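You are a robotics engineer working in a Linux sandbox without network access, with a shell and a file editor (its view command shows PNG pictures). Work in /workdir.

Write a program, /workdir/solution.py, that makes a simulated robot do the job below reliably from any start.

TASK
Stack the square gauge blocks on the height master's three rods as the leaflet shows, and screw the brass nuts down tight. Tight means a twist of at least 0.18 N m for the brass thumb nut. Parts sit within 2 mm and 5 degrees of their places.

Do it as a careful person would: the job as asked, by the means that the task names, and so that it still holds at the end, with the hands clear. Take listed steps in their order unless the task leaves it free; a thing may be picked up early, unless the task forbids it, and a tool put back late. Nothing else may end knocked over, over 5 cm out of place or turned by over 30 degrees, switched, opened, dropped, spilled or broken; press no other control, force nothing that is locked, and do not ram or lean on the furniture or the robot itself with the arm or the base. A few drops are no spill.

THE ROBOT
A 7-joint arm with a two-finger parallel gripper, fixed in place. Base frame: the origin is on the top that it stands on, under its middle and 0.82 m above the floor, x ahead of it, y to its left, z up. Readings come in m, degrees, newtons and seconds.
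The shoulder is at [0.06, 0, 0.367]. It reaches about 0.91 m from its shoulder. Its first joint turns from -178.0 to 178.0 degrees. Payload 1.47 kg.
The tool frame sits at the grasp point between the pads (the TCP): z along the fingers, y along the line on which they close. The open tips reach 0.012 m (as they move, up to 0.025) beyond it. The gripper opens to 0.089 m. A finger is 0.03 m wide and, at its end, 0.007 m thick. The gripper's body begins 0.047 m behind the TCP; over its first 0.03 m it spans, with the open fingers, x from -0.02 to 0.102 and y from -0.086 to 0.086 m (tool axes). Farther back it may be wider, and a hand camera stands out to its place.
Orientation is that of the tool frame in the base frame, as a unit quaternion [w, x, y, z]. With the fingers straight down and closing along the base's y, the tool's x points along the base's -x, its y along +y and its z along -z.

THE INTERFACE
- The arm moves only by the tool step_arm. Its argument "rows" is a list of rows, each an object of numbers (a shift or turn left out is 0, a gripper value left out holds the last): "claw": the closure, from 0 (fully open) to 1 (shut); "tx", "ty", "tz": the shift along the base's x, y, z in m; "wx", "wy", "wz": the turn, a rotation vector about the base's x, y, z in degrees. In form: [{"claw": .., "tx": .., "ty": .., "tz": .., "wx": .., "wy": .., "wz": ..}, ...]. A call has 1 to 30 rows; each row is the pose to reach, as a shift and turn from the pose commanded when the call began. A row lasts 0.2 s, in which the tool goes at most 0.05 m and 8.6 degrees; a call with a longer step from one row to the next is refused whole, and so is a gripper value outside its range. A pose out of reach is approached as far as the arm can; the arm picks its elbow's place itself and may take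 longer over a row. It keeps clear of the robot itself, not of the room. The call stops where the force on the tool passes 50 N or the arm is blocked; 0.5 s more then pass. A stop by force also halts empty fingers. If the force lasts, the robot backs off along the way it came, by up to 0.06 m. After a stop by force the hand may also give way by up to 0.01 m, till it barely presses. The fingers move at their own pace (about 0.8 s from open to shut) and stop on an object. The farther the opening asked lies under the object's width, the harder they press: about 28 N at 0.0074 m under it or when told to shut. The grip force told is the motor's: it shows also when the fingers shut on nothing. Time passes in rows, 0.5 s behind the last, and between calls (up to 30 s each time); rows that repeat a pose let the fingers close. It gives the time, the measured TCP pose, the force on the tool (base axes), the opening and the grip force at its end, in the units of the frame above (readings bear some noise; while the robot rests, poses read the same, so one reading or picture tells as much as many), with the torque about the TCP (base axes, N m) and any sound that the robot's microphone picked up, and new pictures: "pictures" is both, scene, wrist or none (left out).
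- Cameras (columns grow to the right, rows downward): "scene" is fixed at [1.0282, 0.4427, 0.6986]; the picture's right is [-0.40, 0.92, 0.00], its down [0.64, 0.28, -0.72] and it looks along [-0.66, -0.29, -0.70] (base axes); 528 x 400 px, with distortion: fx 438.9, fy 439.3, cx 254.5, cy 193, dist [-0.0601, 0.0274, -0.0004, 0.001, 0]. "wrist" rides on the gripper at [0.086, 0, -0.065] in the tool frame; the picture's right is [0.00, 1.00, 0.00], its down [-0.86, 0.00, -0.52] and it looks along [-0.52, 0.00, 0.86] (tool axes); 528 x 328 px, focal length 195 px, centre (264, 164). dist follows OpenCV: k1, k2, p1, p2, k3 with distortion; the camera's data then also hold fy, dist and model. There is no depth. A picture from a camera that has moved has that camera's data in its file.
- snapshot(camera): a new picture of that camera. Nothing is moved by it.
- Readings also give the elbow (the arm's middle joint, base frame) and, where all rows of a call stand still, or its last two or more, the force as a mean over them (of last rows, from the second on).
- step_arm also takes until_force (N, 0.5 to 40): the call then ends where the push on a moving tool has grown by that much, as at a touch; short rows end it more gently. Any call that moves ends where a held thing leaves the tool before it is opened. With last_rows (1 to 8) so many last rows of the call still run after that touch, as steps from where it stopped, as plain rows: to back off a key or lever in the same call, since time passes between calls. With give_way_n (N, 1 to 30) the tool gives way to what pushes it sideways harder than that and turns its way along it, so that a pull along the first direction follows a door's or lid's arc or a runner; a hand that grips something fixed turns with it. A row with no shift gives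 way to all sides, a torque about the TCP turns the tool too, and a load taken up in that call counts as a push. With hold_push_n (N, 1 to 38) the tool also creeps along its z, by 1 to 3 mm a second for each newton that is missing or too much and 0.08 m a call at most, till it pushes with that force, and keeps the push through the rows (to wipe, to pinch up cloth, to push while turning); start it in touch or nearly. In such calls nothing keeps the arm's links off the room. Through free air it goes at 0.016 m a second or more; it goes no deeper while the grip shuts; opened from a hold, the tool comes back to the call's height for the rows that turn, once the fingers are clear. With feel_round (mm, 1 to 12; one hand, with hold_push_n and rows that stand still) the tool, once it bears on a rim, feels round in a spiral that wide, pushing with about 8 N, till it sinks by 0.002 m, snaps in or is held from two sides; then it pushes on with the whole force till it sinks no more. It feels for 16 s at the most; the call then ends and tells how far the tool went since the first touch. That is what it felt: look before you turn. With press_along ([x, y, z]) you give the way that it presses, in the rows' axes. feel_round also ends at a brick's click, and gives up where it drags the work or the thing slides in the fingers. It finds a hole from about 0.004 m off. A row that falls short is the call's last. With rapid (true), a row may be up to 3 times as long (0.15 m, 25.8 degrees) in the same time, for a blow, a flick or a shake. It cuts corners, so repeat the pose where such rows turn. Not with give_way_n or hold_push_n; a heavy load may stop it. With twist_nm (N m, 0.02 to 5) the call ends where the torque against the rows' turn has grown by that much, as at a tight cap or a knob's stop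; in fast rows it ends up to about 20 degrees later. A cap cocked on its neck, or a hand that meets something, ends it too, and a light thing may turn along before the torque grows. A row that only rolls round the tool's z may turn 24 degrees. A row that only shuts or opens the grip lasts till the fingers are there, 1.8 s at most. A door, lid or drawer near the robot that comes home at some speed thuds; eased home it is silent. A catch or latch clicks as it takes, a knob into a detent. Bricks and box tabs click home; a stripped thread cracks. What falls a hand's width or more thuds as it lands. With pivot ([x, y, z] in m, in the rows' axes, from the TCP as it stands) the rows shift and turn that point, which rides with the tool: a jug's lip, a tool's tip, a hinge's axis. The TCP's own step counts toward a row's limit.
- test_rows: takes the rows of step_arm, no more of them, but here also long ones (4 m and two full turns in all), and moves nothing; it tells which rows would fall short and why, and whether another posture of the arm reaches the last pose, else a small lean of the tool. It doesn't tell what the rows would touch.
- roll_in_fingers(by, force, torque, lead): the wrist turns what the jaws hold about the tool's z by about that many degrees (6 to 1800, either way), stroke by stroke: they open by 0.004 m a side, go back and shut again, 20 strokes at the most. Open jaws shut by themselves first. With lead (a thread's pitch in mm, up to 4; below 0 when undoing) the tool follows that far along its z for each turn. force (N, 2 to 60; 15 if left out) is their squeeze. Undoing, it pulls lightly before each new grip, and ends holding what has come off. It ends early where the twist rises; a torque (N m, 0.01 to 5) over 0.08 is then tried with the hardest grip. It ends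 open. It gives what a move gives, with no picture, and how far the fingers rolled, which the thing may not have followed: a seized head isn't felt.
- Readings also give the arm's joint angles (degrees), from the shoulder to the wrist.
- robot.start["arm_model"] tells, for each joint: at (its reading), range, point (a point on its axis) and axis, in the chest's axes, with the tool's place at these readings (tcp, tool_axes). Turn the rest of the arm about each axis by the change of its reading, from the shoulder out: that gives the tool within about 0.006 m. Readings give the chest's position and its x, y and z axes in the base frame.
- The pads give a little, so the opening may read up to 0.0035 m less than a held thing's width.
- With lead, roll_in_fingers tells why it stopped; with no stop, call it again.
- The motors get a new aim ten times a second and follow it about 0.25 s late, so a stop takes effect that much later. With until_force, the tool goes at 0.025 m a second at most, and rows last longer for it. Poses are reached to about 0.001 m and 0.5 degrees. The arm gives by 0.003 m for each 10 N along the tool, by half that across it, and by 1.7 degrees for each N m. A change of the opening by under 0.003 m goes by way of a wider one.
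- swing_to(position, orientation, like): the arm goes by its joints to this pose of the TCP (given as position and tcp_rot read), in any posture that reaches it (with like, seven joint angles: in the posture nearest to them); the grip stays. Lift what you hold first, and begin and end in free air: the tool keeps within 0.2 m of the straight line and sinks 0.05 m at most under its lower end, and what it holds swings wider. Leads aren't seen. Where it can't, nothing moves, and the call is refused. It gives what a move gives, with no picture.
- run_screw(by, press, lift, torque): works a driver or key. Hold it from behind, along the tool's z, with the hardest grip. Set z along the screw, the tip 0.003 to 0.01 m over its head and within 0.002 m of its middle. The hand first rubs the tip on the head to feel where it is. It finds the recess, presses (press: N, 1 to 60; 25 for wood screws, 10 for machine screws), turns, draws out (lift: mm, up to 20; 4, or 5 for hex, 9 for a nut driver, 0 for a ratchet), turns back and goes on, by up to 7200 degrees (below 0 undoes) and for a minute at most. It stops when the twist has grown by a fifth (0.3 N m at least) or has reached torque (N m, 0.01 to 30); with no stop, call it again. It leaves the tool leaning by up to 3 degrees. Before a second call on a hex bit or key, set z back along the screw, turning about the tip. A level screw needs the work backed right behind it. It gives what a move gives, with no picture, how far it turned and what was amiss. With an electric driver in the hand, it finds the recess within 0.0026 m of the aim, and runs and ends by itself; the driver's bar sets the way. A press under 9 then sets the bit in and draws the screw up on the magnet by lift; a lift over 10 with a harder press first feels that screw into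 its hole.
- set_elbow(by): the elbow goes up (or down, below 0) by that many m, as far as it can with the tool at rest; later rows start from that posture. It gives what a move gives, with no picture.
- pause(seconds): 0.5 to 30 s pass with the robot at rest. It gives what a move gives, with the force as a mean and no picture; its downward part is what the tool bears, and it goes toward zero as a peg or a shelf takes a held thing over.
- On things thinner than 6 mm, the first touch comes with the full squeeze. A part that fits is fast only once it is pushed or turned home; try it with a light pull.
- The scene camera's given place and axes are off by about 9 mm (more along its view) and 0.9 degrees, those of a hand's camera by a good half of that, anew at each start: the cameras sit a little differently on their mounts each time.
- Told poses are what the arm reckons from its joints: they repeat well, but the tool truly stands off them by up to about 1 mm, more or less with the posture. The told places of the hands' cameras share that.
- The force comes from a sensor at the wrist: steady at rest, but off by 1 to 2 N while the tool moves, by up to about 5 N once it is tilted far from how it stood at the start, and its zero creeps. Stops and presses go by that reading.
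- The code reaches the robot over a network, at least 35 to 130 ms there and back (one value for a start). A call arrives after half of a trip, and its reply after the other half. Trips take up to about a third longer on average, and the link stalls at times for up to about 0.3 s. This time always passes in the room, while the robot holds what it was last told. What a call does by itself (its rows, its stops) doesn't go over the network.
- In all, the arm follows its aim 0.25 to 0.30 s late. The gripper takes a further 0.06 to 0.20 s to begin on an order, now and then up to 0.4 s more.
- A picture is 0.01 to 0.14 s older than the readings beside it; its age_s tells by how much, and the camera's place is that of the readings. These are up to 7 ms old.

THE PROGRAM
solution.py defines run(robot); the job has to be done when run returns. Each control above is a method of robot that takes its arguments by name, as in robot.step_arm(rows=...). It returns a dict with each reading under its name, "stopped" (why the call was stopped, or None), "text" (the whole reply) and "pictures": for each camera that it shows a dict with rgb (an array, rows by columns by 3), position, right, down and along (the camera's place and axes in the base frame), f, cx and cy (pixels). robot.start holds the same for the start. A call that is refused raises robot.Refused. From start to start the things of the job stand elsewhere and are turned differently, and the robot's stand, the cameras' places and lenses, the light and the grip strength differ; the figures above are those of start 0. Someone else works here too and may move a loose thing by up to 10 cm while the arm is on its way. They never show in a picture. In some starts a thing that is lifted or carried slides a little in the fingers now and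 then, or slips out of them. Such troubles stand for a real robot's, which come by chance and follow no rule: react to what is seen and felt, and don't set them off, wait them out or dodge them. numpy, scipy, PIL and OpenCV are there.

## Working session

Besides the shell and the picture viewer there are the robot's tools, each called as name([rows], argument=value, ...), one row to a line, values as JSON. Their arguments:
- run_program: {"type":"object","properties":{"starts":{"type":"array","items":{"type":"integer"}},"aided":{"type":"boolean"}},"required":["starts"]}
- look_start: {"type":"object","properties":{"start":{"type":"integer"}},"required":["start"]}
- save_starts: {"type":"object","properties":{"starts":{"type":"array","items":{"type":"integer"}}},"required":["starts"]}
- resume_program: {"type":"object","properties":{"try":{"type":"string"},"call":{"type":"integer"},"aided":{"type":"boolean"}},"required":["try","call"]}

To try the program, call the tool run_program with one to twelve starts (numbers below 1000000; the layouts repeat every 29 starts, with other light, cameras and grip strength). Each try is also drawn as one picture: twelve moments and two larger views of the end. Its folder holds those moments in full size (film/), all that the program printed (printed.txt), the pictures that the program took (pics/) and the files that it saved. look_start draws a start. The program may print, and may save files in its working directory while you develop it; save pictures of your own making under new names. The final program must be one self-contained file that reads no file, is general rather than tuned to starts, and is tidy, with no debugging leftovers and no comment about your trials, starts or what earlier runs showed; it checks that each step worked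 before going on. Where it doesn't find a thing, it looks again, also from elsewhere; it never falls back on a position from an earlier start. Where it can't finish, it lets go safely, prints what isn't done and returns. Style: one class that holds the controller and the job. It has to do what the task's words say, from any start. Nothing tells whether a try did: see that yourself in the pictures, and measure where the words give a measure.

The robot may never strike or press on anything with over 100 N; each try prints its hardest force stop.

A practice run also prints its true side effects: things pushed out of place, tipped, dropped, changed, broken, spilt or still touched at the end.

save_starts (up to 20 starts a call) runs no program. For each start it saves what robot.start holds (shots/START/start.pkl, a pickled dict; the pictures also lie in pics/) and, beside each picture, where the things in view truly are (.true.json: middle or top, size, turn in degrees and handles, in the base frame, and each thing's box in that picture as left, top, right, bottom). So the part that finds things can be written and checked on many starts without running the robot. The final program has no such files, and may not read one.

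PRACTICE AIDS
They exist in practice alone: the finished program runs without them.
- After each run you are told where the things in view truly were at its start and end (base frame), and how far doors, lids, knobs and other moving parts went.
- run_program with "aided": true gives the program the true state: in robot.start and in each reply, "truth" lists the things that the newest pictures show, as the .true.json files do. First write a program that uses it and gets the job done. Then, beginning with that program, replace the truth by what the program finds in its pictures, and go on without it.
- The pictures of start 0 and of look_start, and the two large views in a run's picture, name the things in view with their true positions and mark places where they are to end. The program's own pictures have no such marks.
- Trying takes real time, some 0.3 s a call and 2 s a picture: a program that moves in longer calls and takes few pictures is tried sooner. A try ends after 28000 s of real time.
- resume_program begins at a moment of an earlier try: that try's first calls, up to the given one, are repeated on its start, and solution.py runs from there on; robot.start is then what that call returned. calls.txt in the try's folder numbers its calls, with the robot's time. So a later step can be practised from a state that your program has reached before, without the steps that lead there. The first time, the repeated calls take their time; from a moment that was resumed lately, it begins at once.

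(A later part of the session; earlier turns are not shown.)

run_program(starts=[4,6,7,12,13,14,15,16,17,18,19,20], aided=true)

```text
start 4: the program ran to its end; ended at 1329 s after 603 calls; force stops 0; side effects: none; picture: runs/023_start4/film.png
truly, at the start (base frame, m): master base middle [0.425, 0.255, 0.07], turned 43.0 degrees; square steel block middle [0.306, 0.158, 0.01], turned 90.0 degrees; square ceramic block middle [0.617, 0.331, 0.008], turned -4.0 degrees; square carbide block middle [0.49, 0.147, 0.005], turned -72.0 degrees; square steel block middle [0.49, 0.473, 0.015], turned -51.0 degrees; square ceramic block middle [0.586, 0.278, 0.013], turned -125.0 degrees; square carbide block middle [0.358, 0.3, 0.008], turned -6.0 degrees; square steel block middle [0.692, 0.419, 0.025], turned -77.0 degrees; square ceramic block middle [0.443, 0.166, 0.018], turned -46.0 degrees; square carbide block middle [0.492, 0.39, 0.01], turned -124.0 degrees; brass thumb nut middle [0.224, 0.075, 0.007], turned 140.0 degrees; brass thumb nut middle [0.533, 0.238, 0.007], turned 4.0 degrees; brass thumb nut middle [0.533, 0.362, 0.007], turned -69.0 degrees; leaflet middle [0.255, 0.485, 0.133], turned 43.0 degrees
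truly, at the end (base frame, m): master base middle [0.425, 0.255, 0.07], turned 42.0 degrees; square steel block middle [0.374, 0.209, 0.033], turned 133.0 degrees; square ceramic block middle [0.374, 0.21, 0.05], turned -47.0 degrees; square carbide block middle [0.374, 0.209, 0.063], turned -48.0 degrees; square steel block middle [0.425, 0.255, 0.038], turned -48.0 degrees; square ceramic block middle [0.425, 0.256, 0.065], turned -137.0 degrees; square carbide block middle [0.425, 0.255, 0.085], turned -48.0 degrees; square steel block middle [0.475, 0.302, 0.048], turned -48.0 degrees; square ceramic block middle [0.475, 0.301, 0.09], turned -47.0 degrees; square carbide block middle [0.475, 0.301, 0.118], turned -137.0 degrees; brass thumb nut middle [0.475, 0.301, 0.135], turned 174.0 degrees; brass thumb nut middle [0.374, 0.209, 0.075], turned -18.0 degrees; brass thumb nut middle [0.425, 0.255, 0.1], turned -96.0 degrees; leaflet middle [0.255, 0.485, 0.133], turned 43.0 degrees
t 1328.6 calls 603 cpu 33

start 6: the program ran to its end; ended at 1339 s after 589 calls; force stops 0; side effects: none; picture: runs/023_start6/film.png
truly, at the start (base frame, m): master base middle [0.469, 0.316, 0.07], turned 54.0 degrees; square steel block middle [0.52, 0.24, 0.01], turned -16.0 degrees; square ceramic block middle [0.404, 0.416, 0.008], turned 85.0 degrees; square carbide block middle [0.323, 0.212, 0.005], turned 119.0 degrees; square steel block middle [0.55, 0.45, 0.015], turned -8.0 degrees; square ceramic block middle [0.296, 0.0, 0.013], turned -31.0 degrees; square carbide block middle [0.497, 0.177, 0.008], turned -142.0 degrees; square steel block middle [0.356, 0.161, 0.025], turned 108.0 degrees; square ceramic block middle [0.26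, 0.248, 0.018], turned -137.0 degrees; square carbide block middle [0.602, 0.301, 0.01], turned 158.0 degrees; brass thumb nut middle [0.339, 0.056, 0.007], turned -106.0 degrees; brass thumb nut middle [0.655, 0.397, 0.007], turned 15.0 degrees; brass thumb nut middle [0.414, 0.084, 0.007], turned 102.0 degrees
truly, at the end (base frame, m): master base middle [0.469, 0.316, 0.07], turned 54.0 degrees; square steel block middle [0.429, 0.261, 0.033], turned -36.0 degrees; square ceramic block middle [0.428, 0.261, 0.05], turned 53.0 degrees; square carbide block middle [0.428, 0.261, 0.063], turned 143.0 degrees; square steel block middle [0.469, 0.316, 0.038], turned -36.0 degrees; square ceramic block middle [0.468, 0.316, 0.065], turned 144.0 degrees; square carbide block middle [0.469, 0.316, 0.085], turned -127.0 degrees; square steel block middle [0.509, 0.37, 0.048], turned 144.0 degrees; square ceramic block middle [0.509, 0.371, 0.09], turned -127.0 degrees; square carbide block middle [0.509, 0.371, 0.118], turned 143.0 degrees; brass thumb nut middle [0.428, 0.261, 0.075], turned -120.0 degrees; brass thumb nut middle [0.469, 0.316, 0.1], turned -32.0 degrees; brass thumb nut middle [0.509, 0.371, 0.135], turned 52.0 degrees; leaflet middle [0.19, 0.438, 0.133], turned 48.0 degrees
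t 1338.9 calls 589 cpu 35

start 7: the program ran to its end; ended at 393 s after 251 calls; force stops 0; side effects: none; picture: runs/023_start7/film.png
truly, at the start (base frame, m): master base middle [0.227, -0.408, 0.07], turned -49.0 degrees; square steel block middle [-0.051, -0.242, 0.01], turned -118.0 degrees; square ceramic block middle [0.427, -0.407, 0.008], turned 72.0 degrees; square carbide block middle [0.002, -0.216, 0.005], turned -128.0 degrees; square steel block middle [0.387, -0.601, 0.015], turned -89.0 degrees; square ceramic block middle [0.175, -0.235, 0.013], turned -68.0 degrees; square carbide block middle [0.402, -0.457, 0.008], turned -134.0 degrees; square steel block middle [0.341, -0.305, 0.025], turned -98.0 degrees; square ceramic block middle [0.129, -0.427, 0.018], turned 30.0 degrees; square carbide block middle [0.328, -0.569, 0.01], turned -154.0 degrees; brass thumb nut middle [0.267, -0.308, 0.007], turned -164.0 degrees; brass thumb nut middle [0.048, -0.258, 0.007], turned -125.0 degrees; brass thumb nut middle [0.107, -0.323, 0.007], turned -86.0 degrees; leaflet middle [0.468, -0.209, 0.133], turned -44.0 degrees
truly, at the end (base frame, m): master base middle [0.227, -0.408, 0.07], turned -49.0 degrees; square steel block middle [0.183, -0.356, 0.033], turned -49.0 degrees; square ceramic block middle [0.182, -0.356, 0.051], turned 41.0 degrees; square carbide block middle [0.204, -0.364, 0.035], turned -101.0 degrees; square steel block middle [0.227, -0.407, 0.038], turned -49.0 degrees; square ceramic block middle [0.227, -0.407, 0.066], turned -49.0 degrees; square carbide block middle [0.402, -0.457, 0.008], turned -134.0 degrees; square steel block middle [0.272, -0.46, 0.048], turned -139.0 degrees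; square ceramic block middle [0.272, -0.46, 0.091], turned 41.0 degrees; square carbide block middle [0.328, -0.569, 0.01], turned -154.0 degrees; brass thumb nut middle [0.267, -0.308, 0.007], turned -164.0 degrees; brass thumb nut middle [0.048, -0.258, 0.007], turned -125.0 degrees; brass thumb nut middle [0.107, -0.323, 0.007], turned -86.0 degrees; leaflet middle [0.468, -0.209, 0.133], turned -44.0 degrees
Stopped: the 10 mm carbide block for rod 1 is not to be found
Not done: 10 mm carbide block for rod 1, 15 mm carbide block for rod 2, 20 mm carbide block for rod 3, brass nut for rod 1, brass nut for rod 2, brass nut for rod 3
t 393.1 calls 251 cpu 53

start 12: the program ran to its end; ended at 1421 s after 628 calls; force stops 0; side effects: none; picture: runs/023_start12/film.png
truly, at the start (base frame, m): master base middle [0.42, -0.22, 0.07], turned 0.0 degrees; square steel block middle [0.35, -0.329, 0.01], turned -27.0 degrees; square ceramic block middle [0.428, -0.318, 0.008], turned 129.0 degrees; square carbide block middle [0.45, -0.132, 0.005], turned 78.0 degrees; square steel block middle [0.518, -0.136, 0.015], turned 78.0 degrees; square ceramic block middle [0.135, -0.218, 0.013], turned 72.0 degrees; square carbide block middle [0.593, -0.213, 0.008], turned 56.0 degrees; square steel block middle [0.478, -0.318, 0.025], turned -155.0 degrees; square ceramic block middle [0.384, -0.127, 0.018], turned 76.0 degrees; square carbide block middle [0.549, -0.066, 0.01], turned 106.0 degrees; brass thumb nut middle [0.183, -0.222, 0.007], turned -158.0 degrees; brass thumb nut middle [0.707, -0.308, 0.007], turned 63.0 degrees; brass thumb nut middle [0.674, -0.132, 0.007], turned -89.0 degrees; leaflet middle [0.37, 0.073, 0.133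], turned 3.0 degrees
truly, at the end (base frame, m): master base middle [0.42, -0.22, 0.07], turned 0.0 degrees; square steel block middle [0.352, -0.22, 0.033], turned -1.0 degrees; square ceramic block middle [0.352, -0.22, 0.05], turned 89.0 degrees; square carbide block middle [0.352, -0.219, 0.063], turned 89.0 degrees; square steel block middle [0.42, -0.22, 0.038], turned -91.0 degrees; square ceramic block middle [0.42, -0.22, 0.065], turned -91.0 degrees; square carbide block middle [0.419, -0.22, 0.085], turned -1.0 degrees; square steel block middle [0.488, -0.221, 0.048], turned -90.0 degrees; square ceramic block middle [0.488, -0.221, 0.09], turned 89.0 degrees; square carbide block middle [0.488, -0.22, 0.118], turned 89.0 degrees; brass thumb nut middle [0.42, -0.22, 0.1], turned 159.0 degrees; brass thumb nut middle [0.488, -0.22, 0.135], turned 17.0 degrees; brass thumb nut middle [0.352, -0.22, 0.075], turned -102.0 degrees; leaflet middle [0.37, 0.073, 0.133], turned 3.0 degrees
t 1421.2 calls 628 cpu 39

start 13: the program ran to its end; ended at 167 s after 111 calls; force stops 0; side effects: none; picture: runs/023_start13/film.png
truly, at the start (base frame, m): master base middle [0.127, 0.348, 0.07], turned -100.0 degrees; square steel block middle [0.227, 0.208, 0.01], turned 67.0 degrees; square ceramic block middle [0.333, 0.312, 0.008], turned 90.0 degrees; square carbide block middle [0.281, 0.228, 0.005], turned 94.0 degrees; square steel block middle [0.3, 0.606, 0.015], turned 70.0 degrees; square ceramic block middle [0.306, 0.183, 0.013], turned -20.0 degrees; square carbide block middle [0.193, 0.601, 0.008], turned -7.0 degrees; square steel block middle [0.256, 0.389, 0.025], turned 61.0 degrees; square ceramic block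 middle [0.215, 0.541, 0.018], turned -51.0 degrees; square carbide block middle [0.306, 0.41, 0.01], turned 3.0 degrees; brass thumb nut middle [0.327, 0.555, 0.007], turned -107.0 degrees; brass thumb nut middle [0.225, 0.27, 0.007], turned 64.0 degrees; brass thumb nut middle [0.296, 0.481, 0.007], turned -147.0 degrees; leaflet middle [-0.078, 0.494, 0.133], turned 79.0 degrees
truly, at the end (base frame, m): master base middle [0.127, 0.348, 0.07], turned -100.0 degrees; square steel block middle [0.139, 0.415, 0.033], turned 81.0 degrees; square ceramic block middle [0.333, 0.312, 0.008], turned 90.0 degrees; square carbide block middle [0.281, 0.228, 0.005], turned 94.0 degrees; square steel block middle [0.127, 0.348, 0.038], turned 80.0 degrees; square ceramic block middle [0.306, 0.183, 0.013], turned -20.0 degrees; square carbide block middle [0.193, 0.601, 0.008], turned -7.0 degrees; square steel block middle [0.242, 0.365, 0.025], turned 60.0 degrees; square ceramic block middle [0.215, 0.541, 0.018], turned -51.0 degrees; square carbide block middle [0.306, 0.41, 0.01], turned 3.0 degrees; brass thumb nut middle [0.327, 0.555, 0.007], turned -107.0 degrees; brass thumb nut middle [0.225, 0.27, 0.007], turned 64.0 degrees; brass thumb nut middle [0.296, 0.481, 0.007], turned -147.0 degrees; leaflet middle [-0.078, 0.494, 0.133], turned 79.0 degrees
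Stopped: there is nowhere to set the 50 mm steel block for rod 3 down
Not done: 50 mm steel block for rod 3, 15 mm ceramic block for rod 1, 25 mm ceramic block for rod 2, 35 mm ceramic block for rod 3, 10 mm carbide block for rod 1, 15 mm carbide block for rod 2, 20 mm carbide block for rod 3, brass nut for rod 1, brass nut for rod 2, brass nut for rod 3
t 167.1 calls 111 cpu 27

start 14: the program ran to its end; ended at 1469 s after 641 calls; force stops 0; side effects: none; picture: runs/023_start14/film.png
truly, at the start (base frame, m): master base middle [0.39, 0.341, 0.07], turned 50.0 degrees; square steel block middle [0.154, 0.099, 0.01], turned -7.0 degrees; square ceramic block middle [0.47, 0.504, 0.008], turned 120.0 degrees; square carbide block middle [0.323, 0.145, 0.005], turned -61.0 degrees; square steel block middle [0.413, 0.544, 0.015], turned -120.0 degrees; square ceramic block middle [0.29, 0.396, 0.013], turned -121.0 degrees; square carbide block middle [0.396, 0.612, 0.008], turned 49.0 degrees; square steel block middle [0.397, 0.464, 0.025], turned 122.0 degrees; square ceramic block middle [0.206, 0.172, 0.018], turned 90.0 degrees; square carbide block middle [0.559, 0.463, 0.01], turned 23.0 degrees; brass thumb nut middle [0.584, 0.395, 0.007], turned 112.0 degrees; brass thumb nut middle [0.518, 0.426, 0.007], turned -11.0 degrees; brass thumb nut middle [0.252, 0.274, 0.007], turned -46.0 degrees
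truly, at the end (base frame, m): master base middle [0.39, 0.341, 0.07], turned 50.0 degrees; square steel block middle [0.345, 0.29, 0.033], turned -130.0 degrees; square ceramic block middle [0.345, 0.289, 0.05], turned 139.0 degrees; square carbide block middle [0.346, 0.29, 0.063], turned -41.0 degrees; square steel block middle [0.39, 0.342, 0.038], turned -130.0 degrees; square ceramic block middle [0.39, 0.342, 0.065], turned -131.0 degrees; square carbide block middle [0.39, 0.342, 0.085], turned 49.0 degrees; square steel block middle [0.434, 0.393, 0.048], turned 140.0 degrees; square ceramic block middle [0.433, 0.393, 0.09], turned 49.0 degrees; square carbide block middle [0.434, 0.393, 0.118], turned 50.0 degrees; brass thumb nut middle [0.39, 0.341, 0.1], turned 118.0 degrees; brass thumb nut middle [0.434, 0.393, 0.135], turned -67.0 degrees; brass thumb nut middle [0.345, 0.29, 0.075], turned -99.0 degrees; leaflet middle [0.107, 0.473, 0.133], turned 42.0 degrees
t 1468.6 calls 641 cpu 34

start 15: the program ran to its end; ended at 445 s after 266 calls; force stops 0; side effects: none; picture: runs/023_start15/film.png
truly, at the start (base frame, m): master base middle [0.417, 0.177, 0.07], turned 45.0 degrees; square steel block middle [0.205, 0.051, 0.01], turned -25.0 degrees; square ceramic block middle [0.317, 0.181, 0.008], turned 76.0 degrees; square carbide block middle [0.261, 0.016, 0.005], turned -23.0 degrees; square steel block middle [0.437, 0.036, 0.015], turned 123.0 degrees; square ceramic block middle [0.573, 0.224, 0.013], turned 88.0 degrees; square carbide block middle [0.474, 0.132, 0.008], turned 52.0 degrees; square steel block middle [0.552, 0.268, 0.025], turned 54.0 degrees; square ceramic block middle [0.316, 0.251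, 0.018], turned 78.0 degrees; square carbide block middle [0.503, 0.346, 0.01], turned -162.0 degrees; brass thumb nut middle [0.408, 0.282, 0.007], turned -25.0 degrees; brass thumb nut middle [0.495, 0.082, 0.007], turned 50.0 degrees; brass thumb nut middle [0.3, 0.068, 0.007], turned -7.0 degrees; leaflet middle [0.294, 0.444, 0.133], turned 46.0 degrees
truly, at the end (base frame, m): master base middle [0.417, 0.177, 0.07], turned 45.0 degrees; square steel block middle [0.369, 0.129, 0.033], turned -44.0 degrees; square ceramic block middle [0.369, 0.129, 0.051], turned -44.0 degrees; square carbide block middle [0.373, 0.149, 0.035], turned -25.0 degrees; square steel block middle [0.418, 0.177, 0.038], turned 135.0 degrees; square ceramic block middle [0.417, 0.177, 0.066], turned 135.0 degrees; square carbide block middle [0.474, 0.132, 0.008], turned 52.0 degrees; square steel block middle [0.465, 0.225, 0.048], turned 45.0 degrees; square ceramic block middle [0.466, 0.225, 0.091], turned 45.0 degrees; square carbide block middle [0.503, 0.346, 0.01], turned -162.0 degrees; brass thumb nut middle [0.408, 0.282, 0.007], turned -25.0 degrees; brass thumb nut middle [0.495, 0.082, 0.007], turned 50.0 degrees; brass thumb nut middle [0.3, 0.068, 0.007], turned -7.0 degrees; leaflet middle [0.294, 0.444, 0.133], turned 46.0 degrees
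Stopped: the 10 mm carbide block for rod 1 is not to be found
Not done: 10 mm carbide block for rod 1, 15 mm carbide block for rod 2, 20 mm carbide block for rod 3, brass nut for rod 1, brass nut for rod 2, brass nut for rod 3
t 444.6 calls 266 cpu 57

start 16: the program ran to its end; ended at 2644 s after 939 calls; force stops 0; side effects: none; picture: runs/023_start16/film.png
truly, at the start (base frame, m): master base middle [0.463, 0.202, 0.07], turned 47.0 degrees; square steel block middle [0.463, 0.073, 0.01], turned 97.0 degrees; square ceramic block middle [0.314, 0.232, 0.008], turned 141.0 degrees; square carbide block middle [0.262, 0.18, 0.005], turned 36.0 degrees; square steel block middle [0.544, 0.459, 0.015], turned -20.0 degrees; square ceramic block middle [0.325, -0.008, 0.013], turned 46.0 degrees; square carbide block middle [0.537, 0.384, 0.008], turned 1.0 degrees; square steel block middle [0.481, 0.443, 0.025], turned -162.0 degrees; square ceramic block middle [0.379, 0.072, 0.018], turned 122.0 degrees; square carbide block middle [0.409, 0.377, 0.01], turned -75.0 degrees; brass thumb nut middle [0.434, 0.319, 0.007], turned 55.0 degrees; brass thumb nut middle [0.617, 0.238, 0.007], turned -129.0 degrees; brass thumb nut middle [0.569, 0.198, 0.007], turned 156.0 degrees; leaflet middle [0.2, 0.428, 0.133], turned 39.0 degrees
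truly, at the end (base frame, m): master base middle [0.463, 0.202, 0.07], turned 46.0 degrees; square steel block middle [0.415, 0.153, 0.033], turned 136.0 degrees; square ceramic block middle [0.416, 0.153, 0.05], turned 136.0 degrees; square carbide block middle [0.416, 0.153, 0.063], turned 46.0 degrees; square steel block middle [0.463, 0.202, 0.038], turned -44.0 degrees; square ceramic block middle [0.462, 0.202, 0.065], turned 46.0 degrees; square carbide block middle [0.463, 0.202, 0.085], turned -44.0 degrees; square steel block middle [0.51, 0.251, 0.048], turned -134.0 degrees; square ceramic block middle [0.51, 0.251, 0.09], turned 136.0 degrees; square carbide block middle [0.51, 0.251, 0.118], turned -134.0 degrees; brass thumb nut middle [0.416, 0.153, 0.075], turned 3.0 degrees; brass thumb nut middle [0.51, 0.251, 0.135], turned 170.0 degrees; brass thumb nut middle [0.463, 0.202, 0.1], turned 98.0 degrees; leaflet middle [0.2, 0.428, 0.133], turned 39.0 degrees
The fingers slid on the brass nut for rod 3 before it was felt to be tight.
t 2643.5 calls 939 cpu 29

start 17: the program ran to its end; ended at 1605 s after 751 calls; force stops 0; side effects: none; picture: runs/023_start17/film.png
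truly, at the start (base frame, m): master base middle [0.363, 0.179, 0.07], turned 44.0 degrees; square steel block middle [0.505, 0.213, 0.01], turned -37.0 degrees; square ceramic block middle [0.389, 0.097, 0.008], turned 27.0 degrees; square carbide block middle [0.233, 0.16, 0.005], turned -169.0 degrees; square steel block middle [0.436, 0.383, 0.015], turned -55.0 degrees; square ceramic block middle [0.194, 0.012, 0.013], turned 129.0 degrees; square carbide block middle [0.522, 0.323, 0.008], turned -140.0 degrees; square steel block middle [0.566, 0.427, 0.025], turned 95.0 degrees; square ceramic block middle [0.212, 0.076, 0.018], turned -4.0 degrees; square carbide block middle [0.373, 0.048, 0.01], turned -157.0 degrees; brass thumb nut middle [0.338, 0.3, 0.007], turned -63.0 degrees; brass thumb nut middle [0.265, 0.287, 0.007], turned 171.0 degrees; brass thumb nut middle [0.468, 0.277, 0.007], turned 77.0 degrees; leaflet middle [0.183, 0.426, 0.133], turned 43.0 degrees
truly, at the end (base frame, m): master base middle [0.363, 0.179, 0.07], turned 43.0 degrees; square steel block middle [0.314, 0.132, 0.033], turned 43.0 degrees; square ceramic block middle [0.314, 0.133, 0.05], turned 43.0 degrees; square carbide block middle [0.314, 0.133, 0.063], turned 43.0 degrees; square steel block middle [0.363, 0.18, 0.038], turned -46.0 degrees; square ceramic block middle [0.363, 0.179, 0.065], turned -137.0 degrees; square carbide block middle [0.363, 0.179, 0.085], turned -137.0 degrees; square steel block middle [0.413, 0.226, 0.048], turned 133.0 degrees; square ceramic block middle [0.413, 0.226, 0.09], turned -47.0 degrees; square carbide block middle [0.412, 0.225, 0.118], turned -137.0 degrees; brass thumb nut middle [0.313, 0.132, 0.075], turned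 -137.0 degrees; brass thumb nut middle [0.412, 0.226, 0.135], turned 109.0 degrees; brass thumb nut middle [0.363, 0.179, 0.1], turned 48.0 degrees; leaflet middle [0.183, 0.426, 0.133], turned 43.0 degrees
t 1604.8 calls 751 cpu 59

start 18: the program ran to its end; ended at 1724 s after 910 calls; force stops 0; side effects: none; picture: runs/023_start18/film.png
truly, at the start (base frame, m): master base middle [0.372, 0.356, 0.07], turned 43.0 degrees; square steel block middle [0.216, 0.328, 0.01], turned -153.0 degrees; square ceramic block middle [0.385, 0.487, 0.008], turned 93.0 degrees; square carbide block middle [0.232, 0.245, 0.005], turned 153.0 degrees; square steel block middle [0.609, 0.488, 0.015], turned -108.0 degrees; square ceramic block middle [0.288, 0.146, 0.013], turned -9.0 degrees; square carbide block middle [0.554, 0.384, 0.008], turned -54.0 degrees; square steel block middle [0.486, 0.508, 0.025], turned -21.0 degrees; square ceramic block middle [0.385, 0.213, 0.018], turned 45.0 degrees; square carbide block middle [0.29, 0.395, 0.01], turned -10.0 degrees; brass thumb nut middle [0.434, 0.287, 0.007], turned 93.0 degrees; brass thumb nut middle [0.154, 0.169, 0.007], turned -142.0 degrees; brass thumb nut middle [0.496, 0.344, 0.007], turned 100.0 degrees; leaflet middle [0.108, 0.464, 0.133], turned 53.0 degrees
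truly, at the end (base frame, m): master base middle [0.372, 0.356, 0.07], turned 42.0 degrees; square steel block middle [0.322, 0.31, 0.033], turned -138.0 degrees; square ceramic block middle [0.322, 0.31, 0.05], turned 43.0 degrees; square carbide block middle [0.322, 0.31, 0.063], turned 132.0 degrees; square steel block middle [0.373, 0.356, 0.038], turned -47.0 degrees; square ceramic block middle [0.372, 0.356, 0.065], turned 42.0 degrees; square carbide block middle [0.372, 0.356, 0.085], turned -48.0 degrees; square steel block middle [0.422, 0.402, 0.048], turned -48.0 degrees; square ceramic block middle [0.423, 0.402, 0.09], turned 42.0 degrees; square carbide block middle [0.422, 0.402, 0.118], turned -48.0 degrees; brass thumb nut middle [0.372, 0.356, 0.1], turned 56.0 degrees; brass thumb nut middle [0.422, 0.402, 0.135], turned 126.0 degrees; brass thumb nut middle [0.322, 0.31, 0.075], turned 100.0 degrees; leaflet middle [0.108, 0.464, 0.133], turned 53.0 degrees
t 1724.5 calls 910 cpu 32

start 19: the program ran to its end; ended at 1367 s after 615 calls; force stops 0; side effects: none; picture: runs/023_start19/film.png
truly, at the start (base frame, m): master base middle [0.229, 0.465, 0.07], turned 92.0 degrees; square steel block middle [0.339, 0.381, 0.01], turned 151.0 degrees; square ceramic block middle [0.131, 0.626, 0.008], turned 160.0 degrees; square carbide block middle [0.117, 0.55, 0.005], turned -58.0 degrees; square steel block middle [0.088, 0.433, 0.015], turned -68.0 degrees; square ceramic block middle [0.278, 0.197, 0.013], turned -102.0 degrees; square carbide block middle [0.178, 0.606, 0.008], turned -83.0 degrees; square steel block middle [0.315, 0.469, 0.025], turned 106.0 degrees; square ceramic block middle [0.109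, 0.374, 0.018], turned -95.0 degrees; square carbide block middle [0.157, 0.431, 0.01], turned 85.0 degrees; brass thumb nut middle [0.239, 0.145, 0.007], turned 133.0 degrees; brass thumb nut middle [0.069, 0.306, 0.007], turned -110.0 degrees; brass thumb nut middle [0.144, 0.673, 0.007], turned 156.0 degrees; leaflet middle [-0.083, 0.51, 0.133], turned 91.0 degrees
truly, at the end (base frame, m): master base middle [0.229, 0.465, 0.07], turned 92.0 degrees; square steel block middle [0.232, 0.398, 0.033], turned -177.0 degrees; square ceramic block middle [0.231, 0.398, 0.05], turned -88.0 degrees; square carbide block middle [0.231, 0.397, 0.063], turned -88.0 degrees; square steel block middle [0.229, 0.466, 0.038], turned -88.0 degrees; square ceramic block middle [0.229, 0.465, 0.065], turned -88.0 degrees; square carbide block middle [0.228, 0.465, 0.085], turned -88.0 degrees; square steel block middle [0.226, 0.533, 0.048], turned -178.0 degrees; square ceramic block middle [0.226, 0.533, 0.09], turned -88.0 degrees; square carbide block middle [0.226, 0.534, 0.118], turned 92.0 degrees; brass thumb nut middle [0.226, 0.533, 0.135], turned 154.0 degrees; brass thumb nut middle [0.229, 0.465, 0.1], turned -146.0 degrees; brass thumb nut middle [0.231, 0.397, 0.075], turned 62.0 degrees; leaflet middle [-0.083, 0.51, 0.133], turned 91.0 degrees
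t 1367.0 calls 615 cpu 39

start 20: the program ran to its end; ended at 1571 s after 700 calls; force stops 0; side effects: none; picture: runs/023_start20/film.png
truly, at the start (base frame, m): master base middle [0.449, -0.237, 0.07], turned -88.0 degrees; square steel block middle [0.347, -0.3, 0.01], turned 78.0 degrees; square ceramic block middle [0.681, -0.219, 0.008], turned 117.0 degrees; square carbide block middle [0.316, -0.127, 0.005], turned 168.0 degrees; square steel block middle [0.479, -0.081, 0.015], turned 47.0 degrees; square ceramic block middle [0.302, -0.214, 0.013], turned 100.0 degrees; square carbide block middle [0.641, -0.318, 0.008], turned 157.0 degrees; square steel block middle [0.53, -0.184, 0.025], turned -62.0 degrees; square ceramic block middle [0.2, -0.158, 0.018], turned 159.0 degrees; square carbide block middle [0.742, -0.186, 0.01], turned -34.0 degrees; brass thumb nut middle [0.405, -0.071, 0.007], turned -106.0 degrees; brass thumb nut middle [0.253, -0.32, 0.007], turned 147.0 degrees; brass thumb nut middle [0.553, -0.24, 0.007], turned 129.0 degrees; leaflet middle [0.533, 0.086, 0.133], turned -8.0 degrees
truly, at the end (base frame, m): master base middle [0.449, -0.237, 0.07], turned -88.0 degrees; square steel block middle [0.447, -0.169, 0.033], turned 91.0 degrees; square ceramic block middle [0.447, -0.169, 0.05], turned 92.0 degrees; square carbide block middle [0.447, -0.169, 0.063], turned -179.0 degrees; square steel block middle [0.449, -0.237, 0.038], turned 91.0 degrees; square ceramic block middle [0.449, -0.237, 0.065], turned -89.0 degrees; square carbide block middle [0.449, -0.237, 0.085], turned -179.0 degrees; square steel block middle [0.451, -0.305, 0.048], turned -89.0 degrees; square ceramic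 block middle [0.451, -0.305, 0.09], turned -89.0 degrees; square carbide block middle [0.451, -0.305, 0.118], turned 1.0 degrees; brass thumb nut middle [0.449, -0.237, 0.1], turned -153.0 degrees; brass thumb nut middle [0.451, -0.305, 0.135], turned 99.0 degrees; brass thumb nut middle [0.447, -0.169, 0.075], turned 84.0 degrees; leaflet middle [0.533, 0.086, 0.133], turned -8.0 degrees
t 1571.0 calls 700 cpu 57
```

```bash
cd /workdir; ls; wc -l dev/sol.py; sed -n 1,420p dev/sol.py
```

```text
__pycache__
dev
mk.sh
pics
runs
shots
solution.py
start0
v
1193 dev/sol.py
"""Stack the gauge blocks on the height master's rods and screw the thumb nuts down tight.

Lengths are in m and angles in degrees. A pose is a 4 x 4 matrix in the robot's base frame.
"""
import warnings
from functools import cache
from itertools import product
from types import SimpleNamespace as Record

import cv2
import numpy as np
from numpy.linalg import inv, norm
from scipy.ndimage import maximum_filter
from scipy.optimize import least_squares, linear_sum_assignment
from scipy.spatial import Delaunay, cKDTree
from scipy.spatial.transform import Rotation

# The kit. The leaflet's steps give each material in turn, with its heights from the short rod to the tall one.
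STEPS = [("steel", (0.020, 0.030, 0.050)), ("ceramic", (0.015, 0.025, 0.035)),
         ("carbide", (0.010, 0.015, 0.020)), ("brass", (0.014, 0.014, 0.014))]
LOOKS = {"steel": (0.82, 0.0), "ceramic": (1.15, 0.0), "carbide": (0.43, 0.0), "brass": (0.65, 0.6)}  # tone, yellowness
BLOCK_WIDTH, NUT_WIDTH = 0.024, 0.026
NUMBER_SIZE = np.array([0.0115, 0.0075])  # of the height that is printed on a block's sides
BASE_SIZE = np.array([0.21, 0.072, 0.023])
RODS = [(-0.068, 0.080), (0.0, 0.105), (0.068, 0.140)]  # place along the base, height of the top
ROD_WIDTH, PITCH = 0.006, 0.001
THREAD_LEAD_IN = 0.0055  # how far a nut slips over its rod before the thread takes
TIGHT = 0.18
FULL_SQUEEZE, TIGHTENING_TIME = 28.0, 120.0  # with this grip force, so many seconds of twisting bring a nut home
LEAFLET_SIZE, LEAFLET_LEAN = np.array([0.42, 0.004, 0.305]), 30
PRINTED_NUTS = [(-0.116, 0.130), (-0.064, 0.095), (-0.025, 0.102), (0.015, 0.116),
                (0.082, 0.069), (0.127, 0.069), (0.171, 0.069)]  # along and up the leaflet from the middle of its foot

# The hand. Its body is a set of boxes in the tool frame; a finger's boxes are given as half width,
# thickness outward from the pad, and extent along z from the fingertip.
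BODY = [((-0.026, 0.026), (-0.054, 0.054), (-0.090, -0.047)), ((-0.040, 0.040), (-0.054, 0.054), (-0.160, -0.090)),
        ((-0.048, 0.048), (-0.048, 0.048), (-0.260, -0.160)), ((-0.059, -0.026), (-0.020, 0.020), (-0.125, -0.080)),
        ((0.036, 0.090), (-0.007, 0.007), (-0.128, -0.086)), ((0.070, 0.113), (-0.016, 0.016), (-0.100, -0.058))]
FINGER = [(0.0155, 0.007, -0.045, 0.0), (0.0155, 0.014, -0.050, -0.008), (0.015, 0.025, -0.072, -0.036),
          (0.012, 0.037, -0.080, -0.049), (0.007, 0.050, -0.095, -0.062)]
PAD_HALF, PAD_LENGTH, TIP = 0.0155, 0.037, 0.025
OPEN, AJAR = 0.0888, 0.036
FOREARM_ROOM = 0.07
HOPS = (0, 0.04, 0.08, 0.13, 0.2)
SIDE_STIFFNESS = 2000.0
TILTS = (0, 12, 24, 35, 45, 57)  # of the fingers; at these the camera sees the hole of a held part
BACK_TILTS = (-33, -22, -11)  # the first is a quarter turn from the last of TILTS, and just clear of the table

UP = np.array([0.0, 0.0, 1.0])
CORNERS = np.array(list(product((-1, 1), repeat=3)))


def frame(at=(0, 0, 0), yaw=0.0, pitch=0.0, roll=0.0):
    pose = np.eye(4)
    pose[:3, :3] = Rotation.from_euler("ZYX", [yaw, pitch, roll], degrees=True).as_matrix()
    pose[:3, 3] = at
    return pose


def hand(at, heading, tilt):
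    """Tool pose with the camera toward `heading` and the fingers leaning that way by `tilt`."""
    return frame(at, heading, -tilt, 180)


def shifted(pose, by):
    pose = pose.copy()
    pose[:3, 3] += by
    return pose


def carry(pose, points):
    return points @ pose[:3, :3].T + pose[:3, 3]


def heading_of(vector):
    return np.degrees(np.arctan2(vector[1], vector[0]))


def tilt_of(tool):
    return np.degrees(np.arcsin(tool[2, 0]))


def wrap(angle, period=360):
    return (angle + period / 2) % period - period / 2


def turn_between(start, end):
    return Rotation.from_matrix(end[:3, :3] @ start[:3, :3].T).as_rotvec(degrees=True)


def standing(part):
    return part.pose[2, 2] > 0.9


def lying(part):
    return abs(part.pose[2, 2]) < 0.5


def extent(part, direction):
    """The part's size along a direction given in its own frame."""
    return np.abs(direction) @ part.size


def level_grid(middle, reach, step):
    side = np.arange(-reach, reach + step / 2, step)
    return np.dstack(np.meshgrid(side, side, [0.0])) + middle


def box(pose, size, margin=0.0):
    return Record(pose=pose, size=np.array(size), margin=margin)


@cache
def shell(*size):
    """Points on the surface of a box about the origin."""
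    spacing = 0.005 if max(size) < 0.25 else 0.015
    grid = np.array(list(product(*(np.linspace(-1, 1, int(np.ceil(s / spacing)) + 1) for s in size))))
    return grid[np.abs(grid).max(1) == 1] * size / 2


def hides(solid, eye, points):
    """Whether the box stands between the eye and each point."""
    start, ends = carry(inv(solid.pose), eye), carry(inv(solid.pose), points)
    hits = (np.array([-0.5, 0.5])[:, None, None] * solid.size - start) / (ends - start + 1e-12)
    return np.maximum(hits.min(0).max(1), 0) < np.minimum(hits.max(0).min(1), 1)


@cache
def hand_boxes(gap):
    """Middles and half sizes of the hand's boxes in the tool frame."""
    boxes, tip = list(BODY), np.interp(gap, [0.024, 0.04, 0.06, OPEN], [TIP, 0.0243, 0.021, 0.012])
    for (half, out, back, front), side in product(FINGER, (-1, 1)):
        boxes.append(((-half, half), sorted((side * gap / 2, side * (gap / 2 + out))), (tip + back, tip + front)))
    return np.mean(boxes, axis=2), np.ptp(boxes, axis=2) / 2


@cache
def grips(length, height, is_round, tilts):
    """Ways to hold a part between two upright faces, best first: cost, and tool pose about the part's middle."""
    across = 0.004 if is_round else length / 2
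    face = np.array([(x, 0, z) for x in np.arange(0.0005 - across, across, 0.001)
                     for z in np.arange(-0.001 if is_round else 0.0005 - height / 2, height / 2, 0.001)])
    found = []
    for tilt, x, z in product(tilts, np.arange(-0.0365, 0.012, 0.0035),
                              np.arange(0.003 - height / 2, height / 2, 0.003)):
        lean = -1 if tilt < 0 else 1
        tool = hand((lean * x, 0, z), 0, tilt) @ frame((lean * PAD_HALF, 0, -TIP))  # the tip's lower corner at x, z
        local = carry(inv(tool), face)
        covered = face[(np.abs(local[:, 0]) < PAD_HALF) & (local[:, 2] < TIP) & (local[:, 2] > TIP - PAD_LENGTH)]
        area = len(covered) * (3 if is_round else 1)
        if area >= 45 and local[:, 2].min() > -0.012:
            off_middle = covered[:, 0].mean() / across
            found.append((0.5 * (tilt / 30) ** 2 + 100 / min(area, 400) + 3 * off_middle ** 2
                          + 20 * abs(x + PAD_HALF), tool))
    return sorted(found, key=lambda entry: entry[0])


def printed_number(block, step):
    """The number on a block's side as a pattern without mean and of unit strength, with rows running upward."""
    page = cv2.putText(np.zeros((200, 300), np.uint8), f"{block.size[2] * 1000:.0f}", (40, 150), 0, 4, 255, 16)
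    left, top, width, height = cv2.boundingRect(page)
    ink = cv2.resize(page[top:top + height, left:left + width], np.round(NUMBER_SIZE / step).astype(int), None, 0, 0,
                     cv2.INTER_AREA)
    pattern = cv2.GaussianBlur(np.pad(ink[::-1], 2).astype(np.float32), (0, 0), 1)
    return (pattern - pattern.mean()) / pattern.std() / pattern.size * (1 if block.kind == "carbide" else -1)


def camera_pose(picture):
    pose = frame(picture["position"])
    pose[:3, :3] = np.transpose([picture["right"], picture["down"], picture["along"]])
    return pose


def read(image, pixels):
    """The image's values at these pixels, NaN outside it."""
    places = np.clip(pixels, -1e4, 1e4).astype(np.float32).reshape(-1, 2)
    rows = np.resize(places, (len(places) // 1000 + 1, 1000, 2))
    values = cv2.remap(image, rows, None, cv2.INTER_LINEAR, borderValue=(np.nan,) * 4)
    return values.reshape(-1, *image.shape[2:])[:len(places)].reshape(pixels.shape[:-1] + image.shape[2:])


class HeightMasterJob:
    def __init__(self, robot):
        self.robot = robot
        model, chest = robot.start["arm_model"], np.array(robot.start["chest position"])
        self.arm = Record(at=np.array(model["at"]), limits=np.transpose(model["range"]), points=model["point"] + chest,
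                          axes=model["axis"] / norm(model["axis"], axis=1, keepdims=True),
                          tool=frame(model["tcp"] + chest))
        self.arm.tool[:3, :3] = Rotation.from_matrix(np.transpose(model["tool_axes"])).as_matrix()
        self.bias = np.zeros(3)  # takes the told tool positions to where the hand camera's data put the tool
        self.note(robot.start)
        self.claw = 0.0
        self.mount = inv(self.tool) @ camera_pose(robot.start["pictures"]["wrist"])
        self.lens = np.eye(4)  # the hand camera's true pose in the frame of its told one
        self.base = self.base_contrast = self.leaflet = self.held = self.table = None
        self.unreachable = []
        self.rod_shifts = np.zeros((len(RODS), 3))
        self.parts, stacks = [], [BASE_SIZE[2]] * len(RODS)
        for kind, heights in STEPS:
            width = NUT_WIDTH if kind == "brass" else BLOCK_WIDTH
            for rod, height in enumerate(heights):
                self.parts.append(Record(kind=kind, is_nut=kind == "brass", size=np.array([width, width, height]),
                                         bore=height / 2 - (0.0003 if kind == "brass" else 0.0012),
                                         rod=rod, seat=stacks[rod], pose=None, last_seen=None, margin=0.001,
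                                         on_rod=False, done=False))
                stacks[rod] += height
        self.map_room()

    # ----------------------------------------------------------------- the job

    def run(self):
        try:
            self.survey()
            for part in self.parts:
                self.assemble(part)
                if part.is_nut:
                    self.run_down(part)
                else:
                    part.done = True
            for part in self.parts:
                if part.is_nut:
                    self.tighten(part)
                    part.done = True
        except (RuntimeError, self.robot.Refused) as trouble:
            print("Stopped:", trouble)
            print("Not done:", ", ".join(self.name(part) for part in self.parts if not part.done))
        self.withdraw()

    @staticmethod
    def name(part):
        what = "brass nut" if part.is_nut else f"{part.size[2] * 1000:.0f} mm {part.kind} block"
        return f"{what} for rod {part.rod + 1}"

    def assemble(self, part):
        """Bring a part onto its rod, by way of a free place on the table if no one grip serves both ends."""
        just_measured = False
        for _ in range(15):
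            if part.pose is None:
                self.search(part)
            direct = standing(part) and self.plan_onto_rod(part)
            plan = direct or self.plan_onto_table(part)
            if plan is None:
                raise RuntimeError(f"there is no way to take hold of the {self.name(part)}")
            if not self.pick_up(part, plan.pick):
                continue
            if not direct:
                self.put_down(plan.place, plan.pick)
            elif self.put_on_rod(part, plan.place, just_measured):
                return
            elif self.held:
                self.put_down(plan.pick)
                self.refind_base()
                just_measured = True
        raise RuntimeError(f"the {self.name(part)} would not go on")

    def withdraw(self):
        """Set down whatever is still held, and take the hand clear."""
        if self.held:
            self.nudge(-UP * (self.held_bottom() + 0.004), until_force=4)
            self.held = None
        self.set_gap(max(AJAR, self.gap + 0.01))
        self.nudge(UP * np.clip(0.25 - self.tool[2, 3], 0, 0.15), until_force=10)

    # ----------------------------------------------------------------- handling

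    def rod_pose(self, rod, height):
        return shifted(self.base @ frame((RODS[rod][0], 0, height)), self.rod_shifts[rod])

    def pick_up(self, part, access):
        """Grip a part and lift it; gives whether it is in the hand."""
        self.set_gap(access.gap)
        if not self.approach(access):
            return False
        planned, hole_shows = part.pose, standing(part) and tilt_of(access.pose) > -5
        if hole_shows and not self.look_again(part):
            return False
        if abs(turn_between(planned, part.pose)[2]) > 8 or norm((part.pose - planned)[:3, 3]) > 0.004:
            return False
        grasp = part.pose @ inv(planned) @ access.pose
        self.glide(shifted(grasp, access.way_out))
        hover, width = self.tool, extent(part, access.grip[:3, 1])
        if self.glide(grasp, until_force=6):
            self.set_gap(0)
        elif not self.stopped:
            self.unreachable.append(hover)
        if self.claw == 1 and abs(self.gap - width) < 0.002:
            self.held = Record(part=part, width=width, pose=inv(access.grip))
            self.held.pose[:3, 3] = carry(inv(self.tool), part.pose[:3, 3]) * (1, 0, 1)
            if hole_shows:
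                self.held.pose = self.held.pose @ frame(self.held_hole(self.snap(), 0.004) / 2)
        else:
            self.set_gap(max(access.gap, self.gap + 0.008))
        self.lose(part)
        self.nudge((hover - self.tool)[:3, 3], pace=0.02)
        return self.held is not None

    def lose(self, part):
        """Forget where a part lies."""
        part.last_seen, part.pose = part.pose[:3, 3], None
        self.map_room()

    def held_pose(self):
        return self.tool @ self.held.pose

    def held_bottom(self):
        pose = self.held_pose()
        return pose[2, 3] - extent(self.held.part, pose[2, :3]) / 2

    def let_go(self, access, level):
        """Open the fingers on a part that has come to the end of `access`, where it rests at this level."""
        part = self.held.part
        part.pose = access.pose @ inv(access.grip)
        part.pose[:3, 3] = *self.held_pose()[:2, 3], level + extent(part, part.pose[2, :3]) / 2
        self.held = None
        self.set_gap(access.gap)
        self.map_room()

    def put_down(self, *accesses):
        """Set the held part down on the table, at the first of these places that the arm gets to."""
        for access in accesses:
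            if self.held and self.approach(access):
                hover = self.tool
                self.glide(shifted(access.pose, 0.008 * UP), until_force=4)
                if self.held and not self.stopped:
                    self.nudge(-0.014 * UP, pace=0.003, until_force=3)
                if self.held and self.held_bottom() < 0.012:
                    self.let_go(access, 0)
                self.glide(hover)
        if self.held:
            raise RuntimeError(f"there is nowhere to set the {self.name(self.held.part)} down")

    def put_on_rod(self, part, access, just_measured):
        """Bring the held part over its rod and down as far as it goes; gives whether it sits there."""
        if not self.approach(access):
            return False
        view = self.snap()
        if not (just_measured or self.base_shows(view)):
            return False
        self.allow_for_slide(view)
        hover, top, seated = self.tool, RODS[part.rod][1], access.pose @ inv(access.grip)
        rest = seated[2, 3] - part.size[2] / 2
        above = shifted(seated, UP * (top + 0.006 - rest)) @ inv(self.held.pose)
        started = self.start_on_rod(above, top)
        if started and not part.is_nut:
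            self.slide_down(rest)
        if self.held and started and self.held_bottom() > rest - 0.004:
            miss = (self.held_pose() - seated)[:3, 3] * (1, 1, 0)
            self.rod_shifts += np.outer(np.where(np.arange(len(RODS)) == part.rod, 0.6, 0.3), miss)
            part.on_rod = self.held_bottom() < rest + 0.003
            self.let_go(access, rest)
        if not (self.held or part.on_rod):
            part.on_rod = self.square_up(part, access)
        self.nudge(UP * (hover[2, 3] - self.tool[2, 3]), **({"until_force": 10} if self.held else {}))
        if self.held and self.stopped:
            raise RuntimeError(f"the {self.name(part)} is stuck on its way")
        return part.on_rod

    def square_up(self, part, access):
        """Feel for a part that went down its rod unguided, and so turn it square; gives whether it is there."""
        part.pose = access.pose @ inv(access.grip)
        self.set_gap(AJAR + 0.004)
        if self.glide(access.pose, until_force=6):
            self.set_gap(0)
        found = abs(self.gap - part.size[0]) < 0.002
        self.set_gap(AJAR + 0.004)
        if not found:
            self.lose(part)
        self.map_room()
        return found

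    def start_on_rod(self, above, top):
        """Come down from `above`, and then from places in rings about it, till the held part slips over the rod."""
        spots = [np.zeros(3)] + [carry(frame(yaw=yaw), np.array([0.0012 * ring, 0, 0]))
                                 for ring in (1, 2, 3) for yaw in range(0, 360, 60 // ring)]
        pull = np.zeros(3)
        while spots and self.held:
            spot = spots.pop(int(np.argmin([norm(spot - pull) for spot in spots])))
            self.glide(shifted(above, spot))
            free = self.force
            self.nudge(-0.016 * UP, pace=0.003, until_force=4)
            if self.held and self.held_bottom() < top - 0.0035:
                self.ease(free)
                return True
            pull = np.clip(pull + (self.force - free) * (1, 1, 0) / SIDE_STIFFNESS, -0.0007, 0.0007)
            self.nudge(UP * (above[2, 3] - self.tool[2, 3]), until_force=8)
        return False

    def ease(self, free):
        """Give way sideways to what the rod asks; gives the shift."""
        shift = (self.force - free) * (1, 1, 0) / SIDE_STIFFNESS
        if norm(shift) < 0.0004:
            return np.zeros(3)
        self.nudge(shift)
        return shift

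    def slide_down(self, seat):
        """Lower the held block along its rod till it stands on the seat."""
        free = self.force
        for push in (5, 5, 5, 8, 8, 8, 12, 12):
            if self.held:
                self.nudge(UP * (seat - 0.006 - self.held_bottom()), until_force=push)
            if not self.held or self.held_bottom() < seat + 0.002:
                return
            self.ease(free)

    def allow_for_slide(self, view):
        """See how far the held part has slid down between the fingers, and how far they have given sideways."""
        seen = self.held_hole(view, 0.008)
        eye = carry(inv(self.held.pose), (self.mount @ self.lens)[:3, 3]) - UP * self.held.part.bore
        drop = np.clip(seen[0] * eye[2] / eye[0], 0, 0.012) if seen[0] > 0.001 and eye[0] > 0.4 * eye[2] else 0
        self.held.pose = self.held.pose @ frame((0 if drop else seen[0] / 2, seen[1] * 0.7, -drop))

    def run_down(self, nut):
        """Screw the nut down in quick strokes of the wrist till it meets its stack."""
        start, stroke = self.get_at(nut)
        needed = 360 * (RODS[nut.rod][1] - THREAD_LEAD_IN - nut.seat) / PITCH
        turned = 0.0
        while not (self.stopped and turned > needed - 540):
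            if turned > needed + 1080:
                raise RuntimeError(f"the {self.name(nut)} does not come down on its stack")
```

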